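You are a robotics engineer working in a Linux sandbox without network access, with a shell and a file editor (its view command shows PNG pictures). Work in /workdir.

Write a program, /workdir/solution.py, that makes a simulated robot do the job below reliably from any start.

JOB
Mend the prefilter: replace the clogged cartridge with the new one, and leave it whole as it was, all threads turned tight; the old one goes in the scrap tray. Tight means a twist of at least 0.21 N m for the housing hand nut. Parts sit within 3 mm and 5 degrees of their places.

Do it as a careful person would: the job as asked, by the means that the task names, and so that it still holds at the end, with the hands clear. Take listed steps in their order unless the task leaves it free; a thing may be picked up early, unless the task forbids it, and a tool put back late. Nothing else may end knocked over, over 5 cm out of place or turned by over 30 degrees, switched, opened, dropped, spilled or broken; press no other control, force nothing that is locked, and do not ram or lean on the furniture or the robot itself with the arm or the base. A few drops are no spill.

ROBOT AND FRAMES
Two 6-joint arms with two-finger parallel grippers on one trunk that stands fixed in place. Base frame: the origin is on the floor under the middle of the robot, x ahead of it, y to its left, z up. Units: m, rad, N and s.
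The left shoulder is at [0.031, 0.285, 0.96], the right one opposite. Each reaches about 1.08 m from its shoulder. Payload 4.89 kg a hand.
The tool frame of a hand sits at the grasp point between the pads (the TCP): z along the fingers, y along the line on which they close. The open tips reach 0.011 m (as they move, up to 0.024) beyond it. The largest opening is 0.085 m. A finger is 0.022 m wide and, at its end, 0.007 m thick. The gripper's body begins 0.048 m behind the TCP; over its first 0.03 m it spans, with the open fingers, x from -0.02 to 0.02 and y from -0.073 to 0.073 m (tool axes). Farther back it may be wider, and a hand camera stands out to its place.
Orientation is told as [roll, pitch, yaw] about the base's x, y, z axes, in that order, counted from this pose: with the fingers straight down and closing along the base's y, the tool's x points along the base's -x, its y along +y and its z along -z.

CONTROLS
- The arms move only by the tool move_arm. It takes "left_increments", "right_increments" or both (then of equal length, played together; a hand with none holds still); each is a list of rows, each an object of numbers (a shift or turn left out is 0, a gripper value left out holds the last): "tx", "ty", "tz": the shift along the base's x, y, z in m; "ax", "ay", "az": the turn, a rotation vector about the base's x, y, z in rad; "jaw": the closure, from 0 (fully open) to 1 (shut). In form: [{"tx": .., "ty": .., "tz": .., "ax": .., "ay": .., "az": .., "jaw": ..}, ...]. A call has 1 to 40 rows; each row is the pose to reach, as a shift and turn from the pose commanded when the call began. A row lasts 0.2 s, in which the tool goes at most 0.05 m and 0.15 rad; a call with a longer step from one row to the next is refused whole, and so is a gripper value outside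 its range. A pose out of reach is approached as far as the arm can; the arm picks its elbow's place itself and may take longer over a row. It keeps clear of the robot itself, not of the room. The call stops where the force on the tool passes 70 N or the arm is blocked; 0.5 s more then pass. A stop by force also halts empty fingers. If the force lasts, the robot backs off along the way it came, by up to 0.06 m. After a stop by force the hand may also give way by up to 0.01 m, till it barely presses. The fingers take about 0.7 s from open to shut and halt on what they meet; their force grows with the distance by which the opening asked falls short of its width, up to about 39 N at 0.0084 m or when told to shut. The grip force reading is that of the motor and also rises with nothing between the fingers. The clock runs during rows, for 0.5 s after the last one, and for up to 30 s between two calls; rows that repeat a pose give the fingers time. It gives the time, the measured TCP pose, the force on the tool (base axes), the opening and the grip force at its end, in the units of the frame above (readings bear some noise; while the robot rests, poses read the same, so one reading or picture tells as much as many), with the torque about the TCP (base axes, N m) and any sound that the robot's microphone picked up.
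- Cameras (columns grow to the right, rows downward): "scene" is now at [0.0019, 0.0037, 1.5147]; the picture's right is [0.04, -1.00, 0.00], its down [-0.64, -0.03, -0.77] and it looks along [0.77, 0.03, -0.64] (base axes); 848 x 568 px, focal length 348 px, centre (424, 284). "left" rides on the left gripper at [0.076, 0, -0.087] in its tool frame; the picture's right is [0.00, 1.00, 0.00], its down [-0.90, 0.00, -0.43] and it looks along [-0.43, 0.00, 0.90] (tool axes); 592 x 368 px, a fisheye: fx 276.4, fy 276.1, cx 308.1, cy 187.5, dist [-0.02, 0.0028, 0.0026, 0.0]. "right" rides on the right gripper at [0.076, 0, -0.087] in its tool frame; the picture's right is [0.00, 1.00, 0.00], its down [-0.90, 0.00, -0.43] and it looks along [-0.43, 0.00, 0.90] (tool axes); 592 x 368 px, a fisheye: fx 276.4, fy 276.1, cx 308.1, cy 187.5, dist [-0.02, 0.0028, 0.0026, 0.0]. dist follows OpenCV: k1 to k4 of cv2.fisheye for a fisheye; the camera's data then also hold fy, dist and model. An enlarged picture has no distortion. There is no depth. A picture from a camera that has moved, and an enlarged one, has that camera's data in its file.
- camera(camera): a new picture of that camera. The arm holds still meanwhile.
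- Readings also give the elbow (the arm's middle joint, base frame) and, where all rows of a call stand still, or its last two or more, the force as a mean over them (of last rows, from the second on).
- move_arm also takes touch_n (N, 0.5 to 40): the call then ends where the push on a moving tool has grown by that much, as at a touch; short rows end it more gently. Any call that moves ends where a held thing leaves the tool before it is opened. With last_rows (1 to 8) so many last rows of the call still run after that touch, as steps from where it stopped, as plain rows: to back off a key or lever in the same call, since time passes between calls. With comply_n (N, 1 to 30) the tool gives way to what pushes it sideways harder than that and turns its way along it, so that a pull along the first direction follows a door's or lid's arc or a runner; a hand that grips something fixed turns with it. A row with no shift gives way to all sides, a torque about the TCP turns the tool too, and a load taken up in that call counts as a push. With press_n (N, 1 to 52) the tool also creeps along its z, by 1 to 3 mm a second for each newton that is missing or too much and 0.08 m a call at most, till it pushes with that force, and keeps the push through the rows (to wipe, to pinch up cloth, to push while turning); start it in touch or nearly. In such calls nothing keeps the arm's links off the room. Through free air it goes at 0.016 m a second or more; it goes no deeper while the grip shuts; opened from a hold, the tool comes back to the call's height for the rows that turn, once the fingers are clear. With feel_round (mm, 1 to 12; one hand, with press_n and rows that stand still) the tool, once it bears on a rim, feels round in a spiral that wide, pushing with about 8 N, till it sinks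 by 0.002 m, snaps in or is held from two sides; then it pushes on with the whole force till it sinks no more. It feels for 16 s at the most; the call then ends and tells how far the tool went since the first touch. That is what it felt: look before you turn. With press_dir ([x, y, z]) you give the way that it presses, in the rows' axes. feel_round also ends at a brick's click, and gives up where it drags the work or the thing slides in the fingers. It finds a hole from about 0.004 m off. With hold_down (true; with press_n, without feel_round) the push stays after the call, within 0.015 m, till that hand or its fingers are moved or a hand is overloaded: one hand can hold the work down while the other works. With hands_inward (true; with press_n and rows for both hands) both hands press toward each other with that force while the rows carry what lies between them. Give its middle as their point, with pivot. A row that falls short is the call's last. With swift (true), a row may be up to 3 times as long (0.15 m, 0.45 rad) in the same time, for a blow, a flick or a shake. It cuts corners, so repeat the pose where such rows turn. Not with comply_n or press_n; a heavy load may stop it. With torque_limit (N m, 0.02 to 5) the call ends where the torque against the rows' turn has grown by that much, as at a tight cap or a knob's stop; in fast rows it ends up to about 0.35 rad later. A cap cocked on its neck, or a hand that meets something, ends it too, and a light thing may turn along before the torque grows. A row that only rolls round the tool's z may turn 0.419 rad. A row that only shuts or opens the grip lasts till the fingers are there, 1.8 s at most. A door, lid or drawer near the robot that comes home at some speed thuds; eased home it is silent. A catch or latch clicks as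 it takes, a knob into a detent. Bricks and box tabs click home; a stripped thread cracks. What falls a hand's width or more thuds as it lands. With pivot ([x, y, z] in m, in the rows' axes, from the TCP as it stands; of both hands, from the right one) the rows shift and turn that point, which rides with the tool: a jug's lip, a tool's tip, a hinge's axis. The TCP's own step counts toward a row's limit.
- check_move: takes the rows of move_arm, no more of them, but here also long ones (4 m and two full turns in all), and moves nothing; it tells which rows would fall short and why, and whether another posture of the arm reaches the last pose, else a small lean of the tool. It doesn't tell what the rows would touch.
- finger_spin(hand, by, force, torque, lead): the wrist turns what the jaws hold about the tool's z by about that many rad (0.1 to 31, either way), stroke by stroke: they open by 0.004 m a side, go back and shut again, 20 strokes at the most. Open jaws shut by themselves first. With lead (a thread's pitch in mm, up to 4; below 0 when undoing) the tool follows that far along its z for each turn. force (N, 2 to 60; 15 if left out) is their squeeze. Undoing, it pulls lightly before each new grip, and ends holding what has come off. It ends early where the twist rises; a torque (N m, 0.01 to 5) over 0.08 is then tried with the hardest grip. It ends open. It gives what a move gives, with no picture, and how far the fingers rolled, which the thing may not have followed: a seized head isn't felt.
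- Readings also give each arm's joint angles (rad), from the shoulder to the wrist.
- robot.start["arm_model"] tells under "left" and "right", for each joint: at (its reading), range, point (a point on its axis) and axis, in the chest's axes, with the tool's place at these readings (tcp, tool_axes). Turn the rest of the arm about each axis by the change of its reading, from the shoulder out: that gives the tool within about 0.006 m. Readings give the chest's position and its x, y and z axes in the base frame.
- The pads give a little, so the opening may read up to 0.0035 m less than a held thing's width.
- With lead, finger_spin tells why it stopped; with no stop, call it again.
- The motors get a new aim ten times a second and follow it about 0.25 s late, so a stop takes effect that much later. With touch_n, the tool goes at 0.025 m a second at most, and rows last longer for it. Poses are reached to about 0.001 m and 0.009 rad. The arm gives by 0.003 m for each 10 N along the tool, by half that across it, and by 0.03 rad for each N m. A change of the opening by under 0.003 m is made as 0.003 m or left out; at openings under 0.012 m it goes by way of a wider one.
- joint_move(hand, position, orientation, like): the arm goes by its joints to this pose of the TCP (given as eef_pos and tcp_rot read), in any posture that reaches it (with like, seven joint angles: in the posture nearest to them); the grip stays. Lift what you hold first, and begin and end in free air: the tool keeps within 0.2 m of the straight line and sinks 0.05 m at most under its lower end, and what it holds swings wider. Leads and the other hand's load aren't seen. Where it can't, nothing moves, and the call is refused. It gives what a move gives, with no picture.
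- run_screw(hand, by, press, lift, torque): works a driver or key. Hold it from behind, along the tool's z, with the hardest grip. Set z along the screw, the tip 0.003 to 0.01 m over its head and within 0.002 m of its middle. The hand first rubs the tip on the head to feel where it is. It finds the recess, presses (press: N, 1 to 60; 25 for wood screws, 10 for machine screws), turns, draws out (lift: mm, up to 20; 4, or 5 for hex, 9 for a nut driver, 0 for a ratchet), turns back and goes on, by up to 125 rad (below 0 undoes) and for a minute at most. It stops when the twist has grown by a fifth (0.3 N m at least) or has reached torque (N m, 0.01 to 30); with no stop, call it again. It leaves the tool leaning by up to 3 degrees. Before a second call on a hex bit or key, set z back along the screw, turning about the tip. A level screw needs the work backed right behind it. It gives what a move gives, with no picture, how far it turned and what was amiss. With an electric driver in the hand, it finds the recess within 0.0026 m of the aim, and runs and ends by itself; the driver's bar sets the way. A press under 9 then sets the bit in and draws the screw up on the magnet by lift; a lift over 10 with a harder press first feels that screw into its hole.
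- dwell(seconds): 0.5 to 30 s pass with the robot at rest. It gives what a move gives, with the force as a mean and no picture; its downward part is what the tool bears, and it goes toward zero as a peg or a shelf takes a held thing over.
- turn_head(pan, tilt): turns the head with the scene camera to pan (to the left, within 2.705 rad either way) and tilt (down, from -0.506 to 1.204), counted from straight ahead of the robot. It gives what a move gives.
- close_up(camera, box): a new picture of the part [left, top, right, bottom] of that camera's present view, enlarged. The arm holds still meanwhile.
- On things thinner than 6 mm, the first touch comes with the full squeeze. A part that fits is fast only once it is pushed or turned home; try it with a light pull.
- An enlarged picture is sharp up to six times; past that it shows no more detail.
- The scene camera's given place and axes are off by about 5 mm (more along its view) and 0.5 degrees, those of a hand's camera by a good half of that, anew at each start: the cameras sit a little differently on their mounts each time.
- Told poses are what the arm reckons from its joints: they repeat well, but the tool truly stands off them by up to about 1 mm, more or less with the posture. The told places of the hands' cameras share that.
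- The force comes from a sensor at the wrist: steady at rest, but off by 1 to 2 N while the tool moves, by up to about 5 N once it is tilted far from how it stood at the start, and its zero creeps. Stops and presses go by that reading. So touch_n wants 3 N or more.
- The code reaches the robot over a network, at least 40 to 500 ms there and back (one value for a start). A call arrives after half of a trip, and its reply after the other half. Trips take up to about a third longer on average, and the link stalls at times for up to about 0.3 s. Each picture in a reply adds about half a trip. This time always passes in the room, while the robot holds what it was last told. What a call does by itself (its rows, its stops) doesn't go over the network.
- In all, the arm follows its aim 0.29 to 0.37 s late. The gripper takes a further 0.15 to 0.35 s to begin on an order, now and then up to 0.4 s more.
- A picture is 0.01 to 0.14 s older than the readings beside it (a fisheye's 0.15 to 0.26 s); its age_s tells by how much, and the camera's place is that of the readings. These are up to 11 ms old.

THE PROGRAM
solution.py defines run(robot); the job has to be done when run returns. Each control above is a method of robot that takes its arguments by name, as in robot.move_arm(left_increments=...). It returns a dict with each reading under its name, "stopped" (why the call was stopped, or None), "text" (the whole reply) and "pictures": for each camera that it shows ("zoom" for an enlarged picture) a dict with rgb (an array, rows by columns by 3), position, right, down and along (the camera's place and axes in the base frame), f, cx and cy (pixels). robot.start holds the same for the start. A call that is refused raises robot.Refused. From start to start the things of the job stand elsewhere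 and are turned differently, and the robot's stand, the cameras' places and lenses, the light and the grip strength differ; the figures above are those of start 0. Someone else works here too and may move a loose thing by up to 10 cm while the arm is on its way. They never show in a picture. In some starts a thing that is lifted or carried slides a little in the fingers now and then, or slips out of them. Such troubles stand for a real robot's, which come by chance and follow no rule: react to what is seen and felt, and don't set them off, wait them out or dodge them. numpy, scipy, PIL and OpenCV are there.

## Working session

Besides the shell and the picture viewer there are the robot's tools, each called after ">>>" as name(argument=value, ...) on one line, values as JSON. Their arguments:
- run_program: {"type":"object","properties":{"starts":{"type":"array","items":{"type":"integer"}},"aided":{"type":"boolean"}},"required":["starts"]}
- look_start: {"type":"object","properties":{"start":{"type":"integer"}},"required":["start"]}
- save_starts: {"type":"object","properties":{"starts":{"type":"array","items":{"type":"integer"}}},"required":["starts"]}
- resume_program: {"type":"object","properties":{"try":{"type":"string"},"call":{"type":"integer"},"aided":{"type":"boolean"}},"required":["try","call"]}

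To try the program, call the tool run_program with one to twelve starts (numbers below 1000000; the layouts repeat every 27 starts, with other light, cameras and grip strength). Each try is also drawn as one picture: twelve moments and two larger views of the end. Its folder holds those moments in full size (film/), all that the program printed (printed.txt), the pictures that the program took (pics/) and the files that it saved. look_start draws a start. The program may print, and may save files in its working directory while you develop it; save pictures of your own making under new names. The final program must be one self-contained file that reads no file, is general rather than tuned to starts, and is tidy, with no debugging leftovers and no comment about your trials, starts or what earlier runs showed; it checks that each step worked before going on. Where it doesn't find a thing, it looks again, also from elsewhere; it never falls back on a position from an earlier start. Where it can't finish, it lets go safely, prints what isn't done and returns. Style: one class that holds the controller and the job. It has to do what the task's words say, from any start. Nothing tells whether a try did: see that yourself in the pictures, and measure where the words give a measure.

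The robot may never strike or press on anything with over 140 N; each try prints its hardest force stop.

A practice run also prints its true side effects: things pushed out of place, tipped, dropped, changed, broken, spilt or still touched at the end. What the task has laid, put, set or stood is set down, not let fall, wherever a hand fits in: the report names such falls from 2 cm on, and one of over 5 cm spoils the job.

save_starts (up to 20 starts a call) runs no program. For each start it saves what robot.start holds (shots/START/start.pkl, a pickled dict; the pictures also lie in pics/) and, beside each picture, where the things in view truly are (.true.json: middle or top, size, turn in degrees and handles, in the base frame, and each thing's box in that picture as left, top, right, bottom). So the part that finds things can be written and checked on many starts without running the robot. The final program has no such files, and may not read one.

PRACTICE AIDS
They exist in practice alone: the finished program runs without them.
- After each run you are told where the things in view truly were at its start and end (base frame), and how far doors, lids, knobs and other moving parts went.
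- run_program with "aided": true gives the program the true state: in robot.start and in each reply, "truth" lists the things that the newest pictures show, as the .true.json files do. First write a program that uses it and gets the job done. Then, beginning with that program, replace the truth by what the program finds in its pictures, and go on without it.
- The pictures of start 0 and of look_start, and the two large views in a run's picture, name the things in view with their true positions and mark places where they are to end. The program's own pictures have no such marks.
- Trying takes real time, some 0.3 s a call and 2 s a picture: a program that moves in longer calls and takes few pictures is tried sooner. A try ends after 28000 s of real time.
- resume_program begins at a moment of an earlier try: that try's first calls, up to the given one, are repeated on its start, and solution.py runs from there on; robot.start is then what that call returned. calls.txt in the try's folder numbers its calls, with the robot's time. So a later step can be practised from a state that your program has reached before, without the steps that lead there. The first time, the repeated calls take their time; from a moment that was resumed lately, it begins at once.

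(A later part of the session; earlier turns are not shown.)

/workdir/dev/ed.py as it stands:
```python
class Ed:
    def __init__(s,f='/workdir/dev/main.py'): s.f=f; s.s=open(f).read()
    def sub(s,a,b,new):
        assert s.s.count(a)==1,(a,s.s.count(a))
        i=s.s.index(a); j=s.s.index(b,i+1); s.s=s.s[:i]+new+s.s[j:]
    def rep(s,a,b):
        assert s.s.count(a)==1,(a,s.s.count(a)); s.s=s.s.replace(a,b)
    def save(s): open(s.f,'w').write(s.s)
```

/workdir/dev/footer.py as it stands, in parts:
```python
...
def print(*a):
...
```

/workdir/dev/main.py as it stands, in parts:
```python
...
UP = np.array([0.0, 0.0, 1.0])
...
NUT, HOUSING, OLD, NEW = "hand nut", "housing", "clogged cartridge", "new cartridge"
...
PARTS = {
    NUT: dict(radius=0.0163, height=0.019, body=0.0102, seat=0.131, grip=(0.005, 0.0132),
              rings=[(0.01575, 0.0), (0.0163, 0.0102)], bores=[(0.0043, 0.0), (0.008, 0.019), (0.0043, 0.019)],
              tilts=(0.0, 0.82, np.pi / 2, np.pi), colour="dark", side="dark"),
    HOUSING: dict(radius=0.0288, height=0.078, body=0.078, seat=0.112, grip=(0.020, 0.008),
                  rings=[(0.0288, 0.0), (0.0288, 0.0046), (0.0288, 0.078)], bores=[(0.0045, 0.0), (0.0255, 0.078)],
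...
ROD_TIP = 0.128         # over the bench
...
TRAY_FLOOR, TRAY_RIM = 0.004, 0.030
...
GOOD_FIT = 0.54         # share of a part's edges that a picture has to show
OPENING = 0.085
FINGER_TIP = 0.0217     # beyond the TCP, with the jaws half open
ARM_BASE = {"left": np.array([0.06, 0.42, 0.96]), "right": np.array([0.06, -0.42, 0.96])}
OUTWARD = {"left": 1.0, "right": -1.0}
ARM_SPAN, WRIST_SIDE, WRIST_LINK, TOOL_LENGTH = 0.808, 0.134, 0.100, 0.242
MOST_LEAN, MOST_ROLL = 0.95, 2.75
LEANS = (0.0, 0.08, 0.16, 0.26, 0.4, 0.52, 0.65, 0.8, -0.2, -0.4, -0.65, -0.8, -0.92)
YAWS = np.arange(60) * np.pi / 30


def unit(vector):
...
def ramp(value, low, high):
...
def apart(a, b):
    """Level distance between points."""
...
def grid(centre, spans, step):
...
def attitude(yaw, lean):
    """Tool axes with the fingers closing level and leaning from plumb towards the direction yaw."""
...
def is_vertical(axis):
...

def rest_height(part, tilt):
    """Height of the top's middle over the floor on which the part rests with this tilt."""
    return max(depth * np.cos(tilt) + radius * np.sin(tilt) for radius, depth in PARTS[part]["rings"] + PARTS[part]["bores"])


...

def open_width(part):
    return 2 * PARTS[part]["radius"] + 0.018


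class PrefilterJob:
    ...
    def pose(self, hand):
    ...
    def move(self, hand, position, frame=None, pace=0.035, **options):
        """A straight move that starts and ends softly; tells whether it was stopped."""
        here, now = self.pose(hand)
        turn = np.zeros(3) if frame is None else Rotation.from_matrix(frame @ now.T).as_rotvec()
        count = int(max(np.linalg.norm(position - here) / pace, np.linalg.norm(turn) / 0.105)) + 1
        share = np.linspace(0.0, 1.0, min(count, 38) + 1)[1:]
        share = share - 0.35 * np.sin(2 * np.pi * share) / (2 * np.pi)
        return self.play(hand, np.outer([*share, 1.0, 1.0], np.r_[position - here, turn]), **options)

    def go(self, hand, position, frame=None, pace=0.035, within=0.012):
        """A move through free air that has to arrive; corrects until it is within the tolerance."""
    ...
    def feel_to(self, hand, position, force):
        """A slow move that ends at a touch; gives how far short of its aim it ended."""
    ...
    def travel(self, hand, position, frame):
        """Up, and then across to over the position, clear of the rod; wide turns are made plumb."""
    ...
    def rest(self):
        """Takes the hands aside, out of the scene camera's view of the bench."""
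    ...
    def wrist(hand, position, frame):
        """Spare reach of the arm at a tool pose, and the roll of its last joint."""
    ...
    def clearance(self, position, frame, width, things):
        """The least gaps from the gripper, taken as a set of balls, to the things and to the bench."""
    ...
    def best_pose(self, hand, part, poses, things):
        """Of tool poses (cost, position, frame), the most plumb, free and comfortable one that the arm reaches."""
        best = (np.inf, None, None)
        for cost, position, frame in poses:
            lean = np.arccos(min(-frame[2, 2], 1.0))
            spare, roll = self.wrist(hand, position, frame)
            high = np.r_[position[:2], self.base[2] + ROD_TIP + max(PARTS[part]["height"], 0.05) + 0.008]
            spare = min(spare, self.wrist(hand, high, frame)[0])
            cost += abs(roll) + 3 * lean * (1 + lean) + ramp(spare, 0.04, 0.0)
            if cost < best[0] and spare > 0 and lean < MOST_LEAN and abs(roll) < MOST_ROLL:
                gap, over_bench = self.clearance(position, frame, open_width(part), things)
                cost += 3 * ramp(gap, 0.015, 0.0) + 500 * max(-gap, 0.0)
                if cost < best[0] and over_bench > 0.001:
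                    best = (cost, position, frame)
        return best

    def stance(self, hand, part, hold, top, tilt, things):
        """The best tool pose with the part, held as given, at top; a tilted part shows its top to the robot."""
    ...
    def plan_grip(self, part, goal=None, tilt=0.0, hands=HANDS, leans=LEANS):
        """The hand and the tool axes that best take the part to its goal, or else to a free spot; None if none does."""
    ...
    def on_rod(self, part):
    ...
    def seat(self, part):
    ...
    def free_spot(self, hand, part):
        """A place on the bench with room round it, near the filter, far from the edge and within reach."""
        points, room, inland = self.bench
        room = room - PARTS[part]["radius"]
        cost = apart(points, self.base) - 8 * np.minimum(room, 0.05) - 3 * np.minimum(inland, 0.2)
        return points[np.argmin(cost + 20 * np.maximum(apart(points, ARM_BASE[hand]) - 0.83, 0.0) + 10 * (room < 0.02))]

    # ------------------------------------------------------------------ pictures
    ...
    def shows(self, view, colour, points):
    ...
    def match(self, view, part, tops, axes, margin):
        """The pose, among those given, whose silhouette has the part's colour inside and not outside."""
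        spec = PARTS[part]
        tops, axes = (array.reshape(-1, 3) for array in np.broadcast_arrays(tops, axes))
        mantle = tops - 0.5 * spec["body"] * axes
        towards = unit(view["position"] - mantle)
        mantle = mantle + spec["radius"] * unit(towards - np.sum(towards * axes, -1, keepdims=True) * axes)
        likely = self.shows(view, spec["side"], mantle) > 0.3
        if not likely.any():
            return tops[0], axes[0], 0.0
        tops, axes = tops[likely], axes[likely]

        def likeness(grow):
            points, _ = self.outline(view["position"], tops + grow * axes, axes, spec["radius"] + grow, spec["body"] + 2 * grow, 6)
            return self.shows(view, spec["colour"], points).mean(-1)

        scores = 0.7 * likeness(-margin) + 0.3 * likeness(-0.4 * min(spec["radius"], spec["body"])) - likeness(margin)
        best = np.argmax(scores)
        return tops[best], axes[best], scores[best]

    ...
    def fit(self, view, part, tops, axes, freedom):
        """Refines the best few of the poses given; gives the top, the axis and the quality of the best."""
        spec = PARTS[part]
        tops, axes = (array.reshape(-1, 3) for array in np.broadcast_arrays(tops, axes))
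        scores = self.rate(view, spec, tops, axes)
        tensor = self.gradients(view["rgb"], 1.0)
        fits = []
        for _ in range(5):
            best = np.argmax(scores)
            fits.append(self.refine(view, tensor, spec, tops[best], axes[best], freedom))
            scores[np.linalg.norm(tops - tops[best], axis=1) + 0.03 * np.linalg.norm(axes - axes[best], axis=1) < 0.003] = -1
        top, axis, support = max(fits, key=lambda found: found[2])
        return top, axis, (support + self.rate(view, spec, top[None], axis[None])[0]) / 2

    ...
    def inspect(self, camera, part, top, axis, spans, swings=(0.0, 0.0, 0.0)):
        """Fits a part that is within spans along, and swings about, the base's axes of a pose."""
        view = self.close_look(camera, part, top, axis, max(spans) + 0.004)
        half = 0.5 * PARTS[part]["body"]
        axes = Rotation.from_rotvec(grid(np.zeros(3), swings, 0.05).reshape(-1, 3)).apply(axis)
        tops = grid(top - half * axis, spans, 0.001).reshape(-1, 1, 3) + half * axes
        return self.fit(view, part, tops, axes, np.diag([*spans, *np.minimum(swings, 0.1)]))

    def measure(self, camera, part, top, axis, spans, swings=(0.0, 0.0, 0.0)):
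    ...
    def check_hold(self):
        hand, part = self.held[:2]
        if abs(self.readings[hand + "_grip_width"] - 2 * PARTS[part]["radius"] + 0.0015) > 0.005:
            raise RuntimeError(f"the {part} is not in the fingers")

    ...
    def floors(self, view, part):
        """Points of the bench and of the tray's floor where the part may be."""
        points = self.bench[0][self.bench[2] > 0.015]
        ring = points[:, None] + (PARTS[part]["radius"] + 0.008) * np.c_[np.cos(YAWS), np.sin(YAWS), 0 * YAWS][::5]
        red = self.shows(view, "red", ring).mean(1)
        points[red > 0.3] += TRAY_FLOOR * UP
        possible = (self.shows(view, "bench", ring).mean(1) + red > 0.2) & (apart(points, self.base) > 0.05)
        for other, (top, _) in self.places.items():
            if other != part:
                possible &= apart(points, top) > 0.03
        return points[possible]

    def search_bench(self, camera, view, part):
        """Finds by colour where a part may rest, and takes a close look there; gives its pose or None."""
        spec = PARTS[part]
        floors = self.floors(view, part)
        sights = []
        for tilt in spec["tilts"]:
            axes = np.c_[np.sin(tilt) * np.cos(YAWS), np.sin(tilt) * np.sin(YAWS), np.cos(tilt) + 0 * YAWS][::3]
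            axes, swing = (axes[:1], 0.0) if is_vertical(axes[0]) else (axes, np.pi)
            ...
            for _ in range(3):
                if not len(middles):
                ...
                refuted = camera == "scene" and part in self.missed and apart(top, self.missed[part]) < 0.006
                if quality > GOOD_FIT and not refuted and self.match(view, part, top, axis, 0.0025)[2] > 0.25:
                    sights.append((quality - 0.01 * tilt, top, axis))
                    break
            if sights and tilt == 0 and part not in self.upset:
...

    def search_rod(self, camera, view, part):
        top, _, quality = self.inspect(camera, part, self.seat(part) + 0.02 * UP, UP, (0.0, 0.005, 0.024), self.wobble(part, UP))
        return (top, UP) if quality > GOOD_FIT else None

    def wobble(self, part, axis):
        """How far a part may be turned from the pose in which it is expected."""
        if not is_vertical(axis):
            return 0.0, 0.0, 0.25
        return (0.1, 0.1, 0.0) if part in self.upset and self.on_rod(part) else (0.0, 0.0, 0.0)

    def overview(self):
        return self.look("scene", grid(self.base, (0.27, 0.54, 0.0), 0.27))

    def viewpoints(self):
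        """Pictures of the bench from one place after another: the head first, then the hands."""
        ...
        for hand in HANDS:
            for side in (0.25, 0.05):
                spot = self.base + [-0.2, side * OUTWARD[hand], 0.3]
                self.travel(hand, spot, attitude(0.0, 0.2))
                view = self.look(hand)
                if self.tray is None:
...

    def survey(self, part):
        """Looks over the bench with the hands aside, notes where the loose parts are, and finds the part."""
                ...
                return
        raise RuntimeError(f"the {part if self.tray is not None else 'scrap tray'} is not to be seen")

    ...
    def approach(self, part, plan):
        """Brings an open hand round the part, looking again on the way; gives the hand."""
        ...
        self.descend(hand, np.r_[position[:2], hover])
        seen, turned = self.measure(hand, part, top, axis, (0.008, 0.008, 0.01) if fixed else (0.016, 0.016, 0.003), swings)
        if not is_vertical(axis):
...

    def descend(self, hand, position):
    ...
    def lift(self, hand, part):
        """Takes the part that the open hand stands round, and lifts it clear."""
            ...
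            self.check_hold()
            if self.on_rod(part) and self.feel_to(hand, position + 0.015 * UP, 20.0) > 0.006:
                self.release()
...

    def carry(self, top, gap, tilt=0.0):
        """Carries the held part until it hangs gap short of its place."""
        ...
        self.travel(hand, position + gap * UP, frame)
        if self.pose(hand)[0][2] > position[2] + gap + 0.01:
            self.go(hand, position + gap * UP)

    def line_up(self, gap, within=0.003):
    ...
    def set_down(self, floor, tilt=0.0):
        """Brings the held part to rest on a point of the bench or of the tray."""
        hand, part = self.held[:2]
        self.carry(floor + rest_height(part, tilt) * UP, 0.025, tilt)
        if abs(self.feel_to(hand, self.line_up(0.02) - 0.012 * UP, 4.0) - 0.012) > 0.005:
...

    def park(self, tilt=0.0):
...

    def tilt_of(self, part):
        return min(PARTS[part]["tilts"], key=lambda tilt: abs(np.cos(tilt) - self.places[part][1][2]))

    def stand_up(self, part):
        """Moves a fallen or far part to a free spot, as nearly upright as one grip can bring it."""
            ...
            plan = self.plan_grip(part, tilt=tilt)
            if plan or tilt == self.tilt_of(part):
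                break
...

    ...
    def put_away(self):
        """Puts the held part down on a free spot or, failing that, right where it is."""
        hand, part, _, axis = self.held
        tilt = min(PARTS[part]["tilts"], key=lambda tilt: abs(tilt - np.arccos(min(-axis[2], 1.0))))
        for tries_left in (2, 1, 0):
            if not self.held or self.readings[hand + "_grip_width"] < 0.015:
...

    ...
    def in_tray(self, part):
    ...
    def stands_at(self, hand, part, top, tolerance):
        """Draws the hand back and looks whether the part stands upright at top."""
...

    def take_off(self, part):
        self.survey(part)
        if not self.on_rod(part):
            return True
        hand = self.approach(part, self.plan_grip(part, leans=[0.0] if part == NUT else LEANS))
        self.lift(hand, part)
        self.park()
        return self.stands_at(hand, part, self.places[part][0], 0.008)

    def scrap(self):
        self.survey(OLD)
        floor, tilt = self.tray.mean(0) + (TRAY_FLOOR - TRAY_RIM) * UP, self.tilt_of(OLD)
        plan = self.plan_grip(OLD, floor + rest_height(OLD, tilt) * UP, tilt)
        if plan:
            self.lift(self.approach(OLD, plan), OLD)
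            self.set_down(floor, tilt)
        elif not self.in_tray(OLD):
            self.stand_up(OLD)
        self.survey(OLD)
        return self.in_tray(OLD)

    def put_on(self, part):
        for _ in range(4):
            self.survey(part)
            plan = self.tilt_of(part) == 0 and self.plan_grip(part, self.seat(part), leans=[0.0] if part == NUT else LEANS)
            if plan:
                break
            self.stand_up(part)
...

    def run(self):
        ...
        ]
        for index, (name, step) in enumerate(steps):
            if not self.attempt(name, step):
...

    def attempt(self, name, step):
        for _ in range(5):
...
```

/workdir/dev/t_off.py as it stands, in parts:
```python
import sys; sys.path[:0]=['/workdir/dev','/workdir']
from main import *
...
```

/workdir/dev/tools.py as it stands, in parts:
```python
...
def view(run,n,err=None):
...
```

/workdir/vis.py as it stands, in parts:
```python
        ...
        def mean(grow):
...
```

View /workdir/v/walls.png

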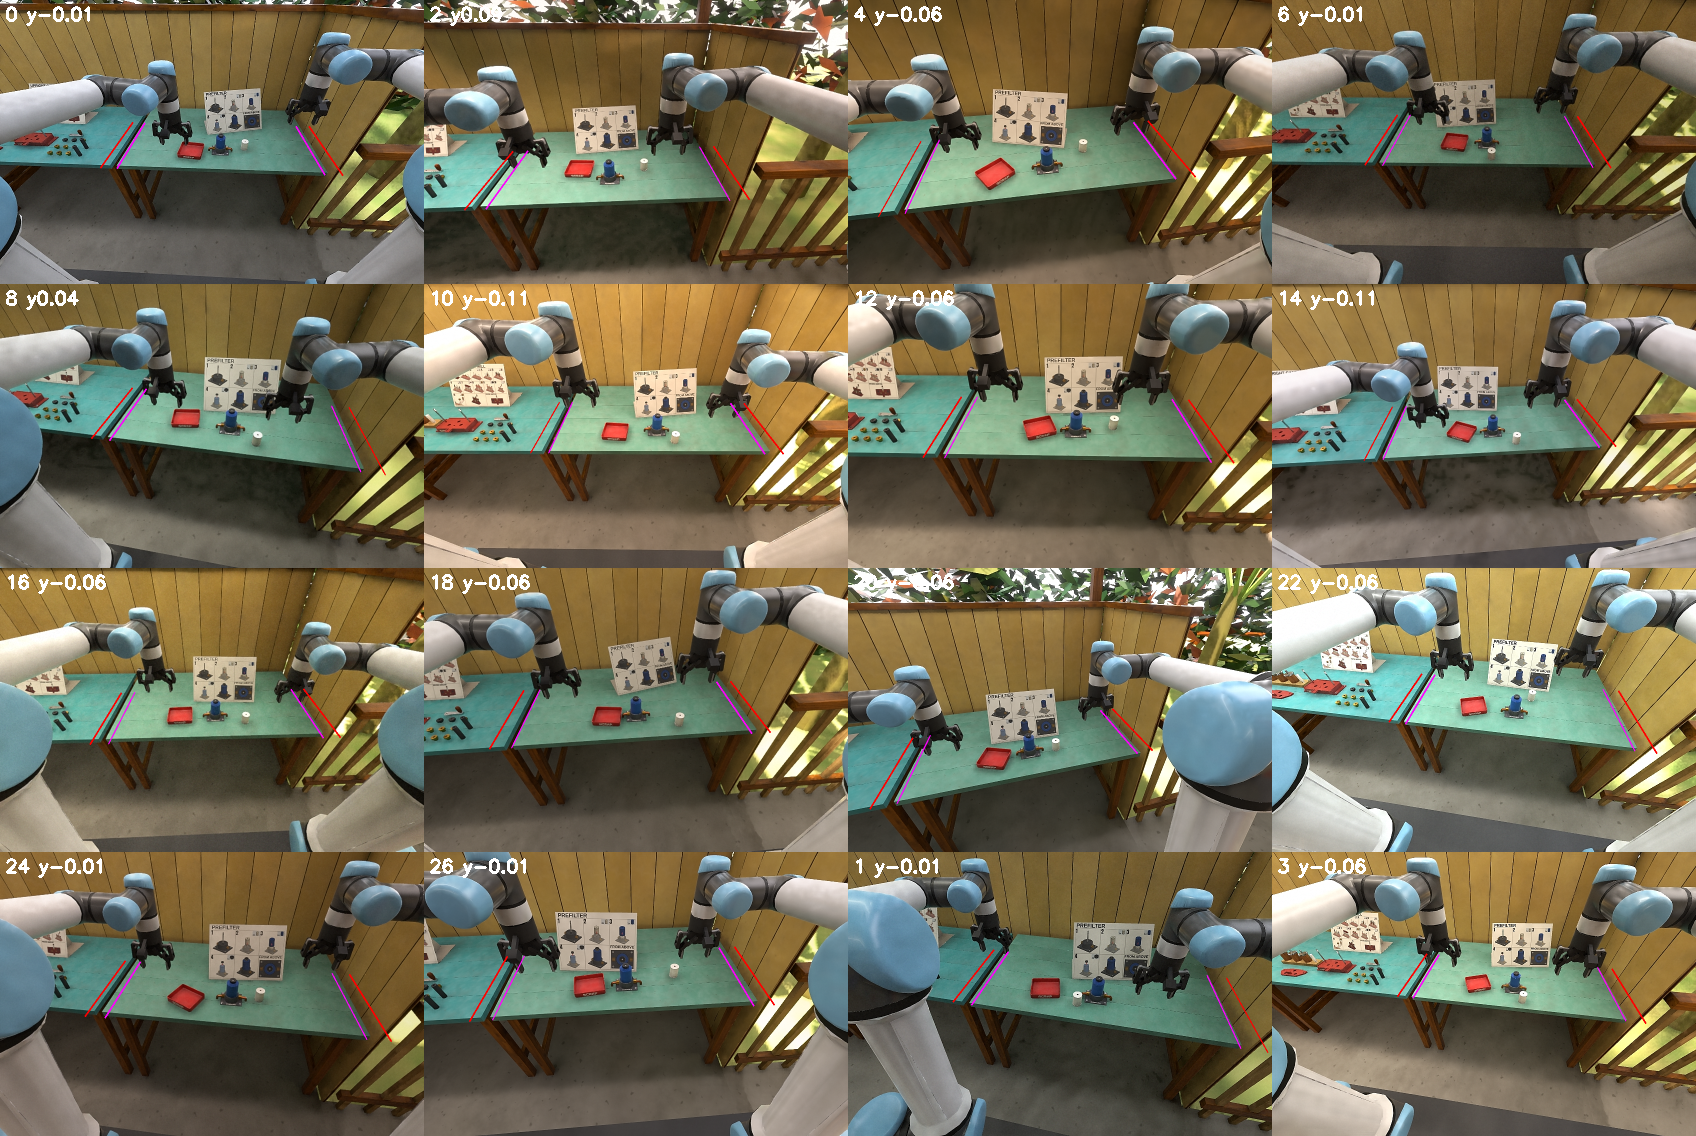

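```bash
cd /workdir && cp dev/main.py dev/main_v4.py && cat > /tmp/e3.py <<'EOF'
import sys; sys.path.insert(0,'/workdir/dev')
from ed import Ed
e=Ed()
e.rep('''MOST_LEAN, MOST_ROLL = 0.95, 2.75
''','''MOST_LEAN, MOST_ROLL = 0.95, 2.75
MOST_ASIDE = 0.52       # the wrist stays this near the filter, and so off the walls
CARRY_PACE = 0.012      # m in a row, with a part in the hand
''')
e.sub('''def rest_height(part, tilt):''','''def open_width(part):''','''def tilt_of(axis):
    return np.arccos(np.clip(axis[2], -1.0, 1.0))


def resting_tilt(part, axis):
    return min(PARTS[part]["tilts"], key=lambda tilt: abs(tilt - tilt_of(axis)))


def rest_height(part, tilt):
    """Height of the top's middle over the floor on which the part rests with this tilt."""
    circles = PARTS[part]["rings"] + PARTS[part]["bores"]
    return max(depth * np.cos(tilt) + radius * np.sin(tilt) for radius, depth in circles)


def grip_point(part, top, axis, frame):
    """Where the TCP goes to grip a part near its upper end, with the finger tips clear of the floor."""
    depth, back = PARTS[part]["grip"]
    position = top - (depth if axis[2] > -0.5 else PARTS[part]["body"] - depth) * axis - back * frame[:, 2]
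    tips = position[2] + FINGER_TIP * frame[2, 2] - 0.5 * FINGER_WIDTH * abs(frame[2, 0])
    return position + max(top[2] - rest_height(part, tilt_of(axis)) + 0.002 - tips, 0.0) * UP


''')
e.rep('''FINGER_TIP = 0.0217 ''','''FINGER_WIDTH = 0.022
FINGER_TIP = 0.0217 ''')
e.rep('''        count = int(max(np.linalg.norm(position - here) / pace,''','''        pace = CARRY_PACE if self.held else pace
        count = int(max(np.linalg.norm(position - here) / pace,''')
e.sub('''            lean = np.arccos(min(-frame[2, 2], 1.0))
            spare, roll''','''        return best

    def stance''','''            lean = tilt_of(-frame[:, 2])
            if lean > MOST_LEAN or abs(position[1] - TOOL_LENGTH * frame[1, 2] - self.base[1]) > MOST_ASIDE:
                continue
            spare, roll = self.wrist(hand, position, frame)
            high = np.r_[position[:2], self.base[2] + ROD_TIP + max(PARTS[part]["height"], 0.05) + 0.008]
            spare = min(spare, self.wrist(hand, high, frame)[0])
            cost += abs(roll) + 3 * lean * (1 + lean) + ramp(spare, 0.04, 0.0)
            if cost < best[0] and spare > 0 and abs(roll) < MOST_ROLL:
                gap, over_bench = self.clearance(position, frame, open_width(part), things)
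                cost += 3 * ramp(gap, 0.015, 0.0) + 500 * max(-gap, 0.0)
                if cost < best[0] and gap > -0.003 and over_bench > 0.0:
                    best = (cost, position, frame)
''')
e.rep('''        return points[np.argmin(cost + 20 * np.maximum(apart(points, ARM_BASE[hand]) - 0.83, 0.0) + 10 * (room < 0.02))]
''','''        cost += 20 * np.maximum(apart(points, ARM_BASE[hand]) - 0.83, 0.0)
        return points[np.argmin(cost + 10 * (room < 0.02) + 10 * (apart(points, self.base) > MOST_ASIDE - 0.1))]
''')
e.sub('''        mantle = tops - 0.5 * spec["body"] * axes
''','''        if not likely.any():''','''        towards = unit(view["position"] - tops)
        rims = tops + spec["radius"] * unit(towards - np.sum(towards * axes, -1, keepdims=True) * axes)
        mantle = rims - np.array([0.25, 0.5, 0.75])[:, None, None] * spec["body"] * axes
        likely = self.shows(view, spec["side"], mantle).max(0) > 0.3
''')
e.rep('''        axes = Rotation.from_rotvec(grid(np.zeros(3), swings, 0.05).reshape(-1, 3)).apply(axis)
        tops = grid(top - half * axis, spans, 0.001).reshape(-1, 1, 3) + half * axes
        return self.fit(view, part, tops, axes, np.diag([*spans, *np.minimum(swings, 0.1)]))
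''','''        axes = Rotation.from_rotvec(grid(np.zeros(3), swings, 0.06).reshape(-1, 3)).apply(axis)
        step = 0.001 if len(axes) < 12 else 0.002
        tops = grid(top - half * axis, spans, step).reshape(-1, 1, 3) + half * axes
        return self.fit(view, part, tops, axes, np.diag([*spans, *[0.1 * any(swings)] * 3]))
''')
e.rep('''- 2 * PARTS[part]["radius"] + 0.0015) > 0.005:''','''- 2 * PARTS[part]["radius"] + 0.0015) > 0.004:''')
e.rep('''        points = self.bench[0][self.bench[2] > 0.015]
''','''        points, _, inland = self.bench
        points = points[(inland > 0.015) & (apart(points, self.base) < 0.55)]
''')
e.rep('''                if quality > GOOD_FIT and not refuted and self.match(view, part, top, axis, 0.0025)[2] > 0.25:
                    sights.append((quality - 0.01 * tilt, top, axis))
''','''                score = self.match(view, part, top, axis, 0.0025)[2]
                if quality > GOOD_FIT and score > 0.25 and not refuted:
                    sights.append((quality + 0.3 * score - 0.01 * tilt, top, axis))
''')
e.sub('''    def search_rod(self''','''    def overview(self):''','''    def search_rod(self, camera, view, part):
        """Looks for a part on the rod, where it may hang higher than its seat; gives its pose or None."""
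        swings = self.wobble(part, UP)
        spans = (0.0, 0.005 + 0.02 * swings[0], 0.024)
        top, axis, quality = self.inspect(camera, part, self.seat(part) + 0.02 * UP, UP, spans, swings)
        return (top, axis) if quality > GOOD_FIT else None

    def wobble(self, part, axis):
        """How far a part may be turned from the pose in which it is expected."""
        if not is_vertical(axis):
            return 0.0, 0.0, 0.25
        return (0.18, 0.18, 0.0) if part in self.upset and self.on_rod(part) else (0.0, 0.0, 0.0)

''')
e.rep('''            for side in (0.25, 0.05):
                spot = self.base + [-0.2, side * OUTWARD[hand], 0.3]
                self.travel(hand, spot, attitude(0.0, 0.2))
''','''            for side in (0.28, 0.1):
                self.travel(hand, self.base + [-0.12, side * OUTWARD[hand], 0.28], attitude(0.0, 0.12))
''')
e.rep('''        raise RuntimeError(f"the {part if self.tray''','''        self.places.pop(part, None)
        raise RuntimeError(f"the {part if self.tray''')
e.rep('''(0.008, 0.008, 0.01) if fixed else''','''(0.01, 0.01, 0.01) if fixed else''')
e.rep('''            if self.on_rod(part) and self.feel_to(hand, position + 0.015 * UP, 20.0) > 0.006:''','''            if self.feel_to(hand, position + 0.015 * UP, 20.0) > 0.006:''')
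e.rep('''        if self.pose(hand)[0][2] > position[2] + gap + 0.01:
            self.go(hand, position + gap * UP)
''','''        self.descend(hand, position + (gap + 0.005) * UP)
''')
e.rep("self.carry(floor + rest_height(part, tilt) * UP, 0.025, tilt)","self.carry(floor + rest_height(part, tilt) * UP, 0.02, tilt)")
e.sub('''    def tilt_of(self, part):''','''    def stand_up(self, part):''','')
e.rep("if plan or tilt == self.tilt_of(part):","if plan or tilt == resting_tilt(part, self.places[part][1]):")
e.rep('''        hand, part, _, axis = self.held
        tilt = min(PARTS[part]["tilts"], key=lambda tilt: abs(tilt - np.arccos(min(-axis[2], 1.0))))
''','''        hand, part, _, axis = self.held
        tilt = resting_tilt(part, self.pose(hand)[1] @ axis)
''')
e.sub('''    def take_off(self, part):''','''    def put_on(self, part):''','''    def take_off(self, part):
        self.survey(part)
        if self.on_rod(part):
            hand = self.approach(part, self.plan_grip(part, leans=[0.0] if part == NUT else LEANS))
            self.lift(hand, part)
            self.park()
            return self.stands_at(hand, part, self.places[part][0], 0.008)
        if self.in_tray(part):
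            self.stand_up(part)
            self.survey(part)
        return not self.in_tray(part)

    def scrap(self):
        self.survey(OLD)
        if self.in_tray(OLD):
            return True
        floor, tilt = self.tray.mean(0) + (TRAY_FLOOR - TRAY_RIM) * UP, resting_tilt(OLD, self.places[OLD][1])
        plan = self.plan_grip(OLD, floor + rest_height(OLD, tilt) * UP, tilt)
        if plan:
            self.lift(self.approach(OLD, plan), OLD)
            self.set_down(floor, tilt)
        else:
            self.stand_up(OLD)
        self.survey(OLD)
        return self.in_tray(OLD)

''')
e.rep('''        for _ in range(4):
            self.survey(part)
            plan = self.tilt_of(part) == 0 and self.plan_grip(part, self.seat(part), leans=[0.0] if part == NUT else LEANS)
''','''        for _ in range(5):
            self.survey(part)
            upright = resting_tilt(part, self.places[part][1]) == 0
            plan = upright and self.plan_grip(part, self.seat(part), leans=[0.0] if part == NUT else LEANS)
''')
e.sub('''        for index, (name, step) in enumerate(steps):''','''    def attempt(self''','''        undone, blocked = [], False
        for name, step in steps:
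            if blocked or not self.attempt(name, step):
                undone.append(name)
                blocked = blocked or step != self.scrap or self.on_rod(OLD)
        self.attempt("take the hands clear", lambda: self.rest() or True)
        if undone:
            print("Not done:", "; ".join(undone))

''')
e.save()
EOF
python3 /tmp/e3.py && grep -n "tilt_of" dev/main.py && python3 dev/t_spot.py 0 1 | cut -c1-120 && python3 dev/t_off.py 3
```

```text
89:def tilt_of(axis):
94:    return min(PARTS[part]["tilts"], key=lambda tilt: abs(tilt - tilt_of(axis)))
108:    return position + max(top[2] - rest_height(part, tilt_of(axis)) + 0.002 - tips, 0.0) * UP
259:            lean = tilt_of(-frame[:, 2])
0 [ 18.  -6. -16.] [ 7. -7.  0.] nut ('r', 0.31, -0.0) [ 0.02 -0.25] 0.2 hous ('r', 0.31, 0.08) [ 0.04 -0.35] 0.22 34
1 [ 25.   5. -30.] [-2.  5.  0.] nut ('r', 0.31, -0.0) [ 0.03 -0.14] 0.22 hous ('r', 0.31, -0.0) [ 0.02 -0.27] 0.2 42
2 [ 48.  21. -35.] [ 2. 16.  0.] nut ('l', -0.21, -0.0) [0.04 0.36] 0.2 hous ('l', -0.21, -0.0) [-0.06  0.14] 0.11 0
3 [-19.   0.   8.] [-5.  1.  0.] nut ('r', 0.31, -0.0) [ 0.01 -0.15] 0.21 hous ('r', 0.31, 0.08) [ 0.01 -0.25] 0.2 28
4 [ 32.  -5. -38.] [-9. -0.  0.] nut ('l', -0.42, -0.0) [0.06 0.12] 0.23 hous ('r', 0.31, -0.0) [ 0.02 -0.15] 0.2 30
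5 [ 55.   1. -26.] [18. -3.  0.] nut ('l', -0.21, -0.0) [-0.07 -0.09] 0.08 hous ('l', -0.21, -0.0) [-0.08  0.  ] 0.07 45
6 [ 62.   2. -53.] [5. 4. 0.] nut ('r', 0.42, -0.0) [ 0.08 -0.11] 0.2 hous ('r', 0.42, -0.0) [ 0.03 -0.2 ] 0.2 30
7 [ 12.  -5. -10.] [ 1. -3.  0.] nut ('r', 0.31, -0.0) [ 0.02 -0.24] 0.2 hous ('r', 0.31, -0.0) [ 0.13 -0.26] 0.21 24
8 [ 58.   3. -47.] [2. 0. 0.] nut ('l', -0.31, -0.0) [0.05 0.13] 0.21 hous ('l', -0.31, -0.0) [-0.07  0.12] 0.09 41
9 [ 39.  -5. -27.] [ 2. -9.  0.] nut ('l', -0.31, -0.0) [0.04 0.31] 0.2 hous ('l', -0.31, 0.08) [0.03 0.41] 0.19 0
10 [ 60. -22. -53.] [  0. -12.   0.] nut ('r', 0.21, -0.0) [ 0.07 -0.14] 0.21 hous ('r', 0.21, -0.0) [ 0.02 -0.23] 0.2 3
11 [ 51.  -4. -15.] [34. -7.  0.] nut ('l', -0.31, -0.0) [0.09 0.33] 0.22 hous ('l', -0.31, -0.0) [0.03 0.41] 0.18 38
12 [ 46.  -3. -31.] [ 9. -1.  0.] nut ('r', 0.31, -0.0) [ 0.05 -0.13] 0.21 hous ('r', 0.31, -0.0) [ 0.04 -0.3 ] 0.2 30
13 [ 19.   9. -17.] [5. 7. 0.] nut ('l', -0.21, -0.0) [0.02 0.13] 0.19 hous ('l', -0.21, -0.0) [-0.05  0.11] 0.13 48
14 [ 35. -10. -38.] [-10.  -4.   0.] nut ('r', 0.21, -0.0) [ 0.07 -0.13] 0.24 hous ('r', 0.21, -0.0) [ 0.04 -0.23] 0.23 
15 [  5.  -5. -12.] [-2. -4.  0.] nut ('r', 0.31, -0.0) [ 0.07 -0.23] 0.26 hous ('r', 0.31, -0.0) [ 0.01 -0.31] 0.2 16
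16 [ 87.   1. -55.] [16.  3.  0.] nut ('r', 0.31, -0.0) [ 0.05 -0.12] 0.22 hous ('r', 0.31, -0.0) [ 0.06 -0.3 ] 0.22 30
17 [ 69.  13. -49.] [5. 9. 0.] nut ('l', -0.31, -0.0) [0.03 0.38] 0.2 hous ('l', -0.31, 0.08) [-0.09 -0.07] 0.07 27
18 [ 42. -15. -33.] [ -1. -13.   0.] nut ('r', 0.31, -0.0) [ 0.02 -0.16] 0.2 hous ('r', 0.31, 0.08) [ 0.04 -0.36] 0.22 1
19 [ 75.  -7. -62.] [4. 2. 0.] nut ('r', 0.21, -0.0) [ 0.04 -0.26] 0.2 hous ('r', 0.21, -0.0) [ 0.08 -0.36] 0.21 31
20 [ 22.  -6. -27.] [-9. -7.  0.] nut ('r', 0.31, -0.0) [ 0.   -0.26] 0.2 hous ('r', 0.31, 0.08) [ 0.04 -0.35] 0.24 31
21 [ 65.   4. -64.] [-15.   2.   0.] nut ('l', -0.31, -0.0) [-0.    0.12] 0.18 hous ('l', -0.31, 0.08) [0.04 0.41] 0.19 
22 [ 40.  -4. -36.] [-3. -1.  0.] nut ('r', 0.31, -0.0) [ 0.04 -0.14] 0.22 hous ('l', -0.42, -0.0) [0.06 0.12] 0.24 29
23 [ 30.  12. -26.] [-2. 14.  0.] nut ('r', 0.31, -0.0) [ 0.03 -0.25] 0.22 hous ('r', 0.31, 0.08) [ 0.02 -0.35] 0.2 31
24 [ 30.   0. -12.] [9. 0. 0.] nut ('r', 0.31, -0.0) [ 0.04 -0.24] 0.2 hous ('r', 0.31, -0.0) [ 0.08 -0.33] 0.25 30
25 [ 64.   2. -60.] [-5.  3.  0.] nut ('l', -0.31, -0.0) [0.   0.13] 0.19 hous ('l', -0.31, 0.08) [-0.09  0.11] 0.1 33
26 [ 32.  -2. -18.] [17. -8.  0.] nut ('r', 0.31, -0.0) [ 0.03 -0.15] 0.21 hous ('r', 0.31, -0.0) [ 0.02 -0.35] 0.2 31
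0 [ 18.  -6. -16.] [ 7. -7.  0.] nut ('r', 0.31, -0.0) [ 0.02 -0.25] hous ('r', 0.31, 0.08) [ 0.02 -0.26] old ('l', -0.31, 0.08) new None 1.1
3 [-19.   0.   8.] [-5.  1.  0.] nut ('r', 0.31, -0.0) [ 0.01 -0.15] hous ('r', 0.31, 0.08) [ 0.02 -0.16] old ('l', -0.42, 0.16) new None 1.4
6 [ 62.   2. -53.] [5. 4. 0.] nut ('r', 0.42, -0.0) [ 0.08 -0.11] hous ('r', 0.42, -0.0) [ 0.09 -0.13] old ('l', -0.42, -0.0) new None 1.3
9 [ 39.  -5. -27.] [ 2. -9.  0.] nut ('l', -0.31, -0.0) [0.04 0.31] hous ('l', -0.31, 0.08) [0.04 0.33] old ('l', -0.31, 0.08) new None 1.2
12 [ 46.  -3. -31.] [ 9. -1.  0.] nut ('r', 0.31, -0.0) [ 0.05 -0.13] hous ('r', 0.31, -0.0) [ 0.04 -0.3 ] old ('l', -0.42, 0.08) new None 1.1
15 [  5.  -5. -12.] [-2. -4.  0.] nut ('r', 0.31, -0.0) [ 0.07 -0.23] hous ('r', 0.31, -0.0) [ 0.07 -0.24] old ('l', -0.42, -0.0) new None 1.3
18 [ 42. -15. -33.] [ -1. -13.   0.] nut ('r', 0.31, -0.0) [ 0.02 -0.16] hous ('r', 0.31, 0.08) [ 0.02 -0.17] old ('l', -0.42, 0.16) new None 1.2
21 [ 65.   4. -64.] [-15.   2.   0.] nut ('l', -0.31, -0.0) [-0.    0.12] hous ('l', -0.31, 0.08) [0.04 0.41] old ('l', -0.31, 0.08) new None 1.1
24 [ 30.   0. -12.] [9. 0. 0.] nut ('r', 0.31, -0.0) [ 0.04 -0.24] hous ('r', 0.31, -0.0) [ 0.04 -0.25] old ('l', -0.42, -0.0) new None 1.3
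```

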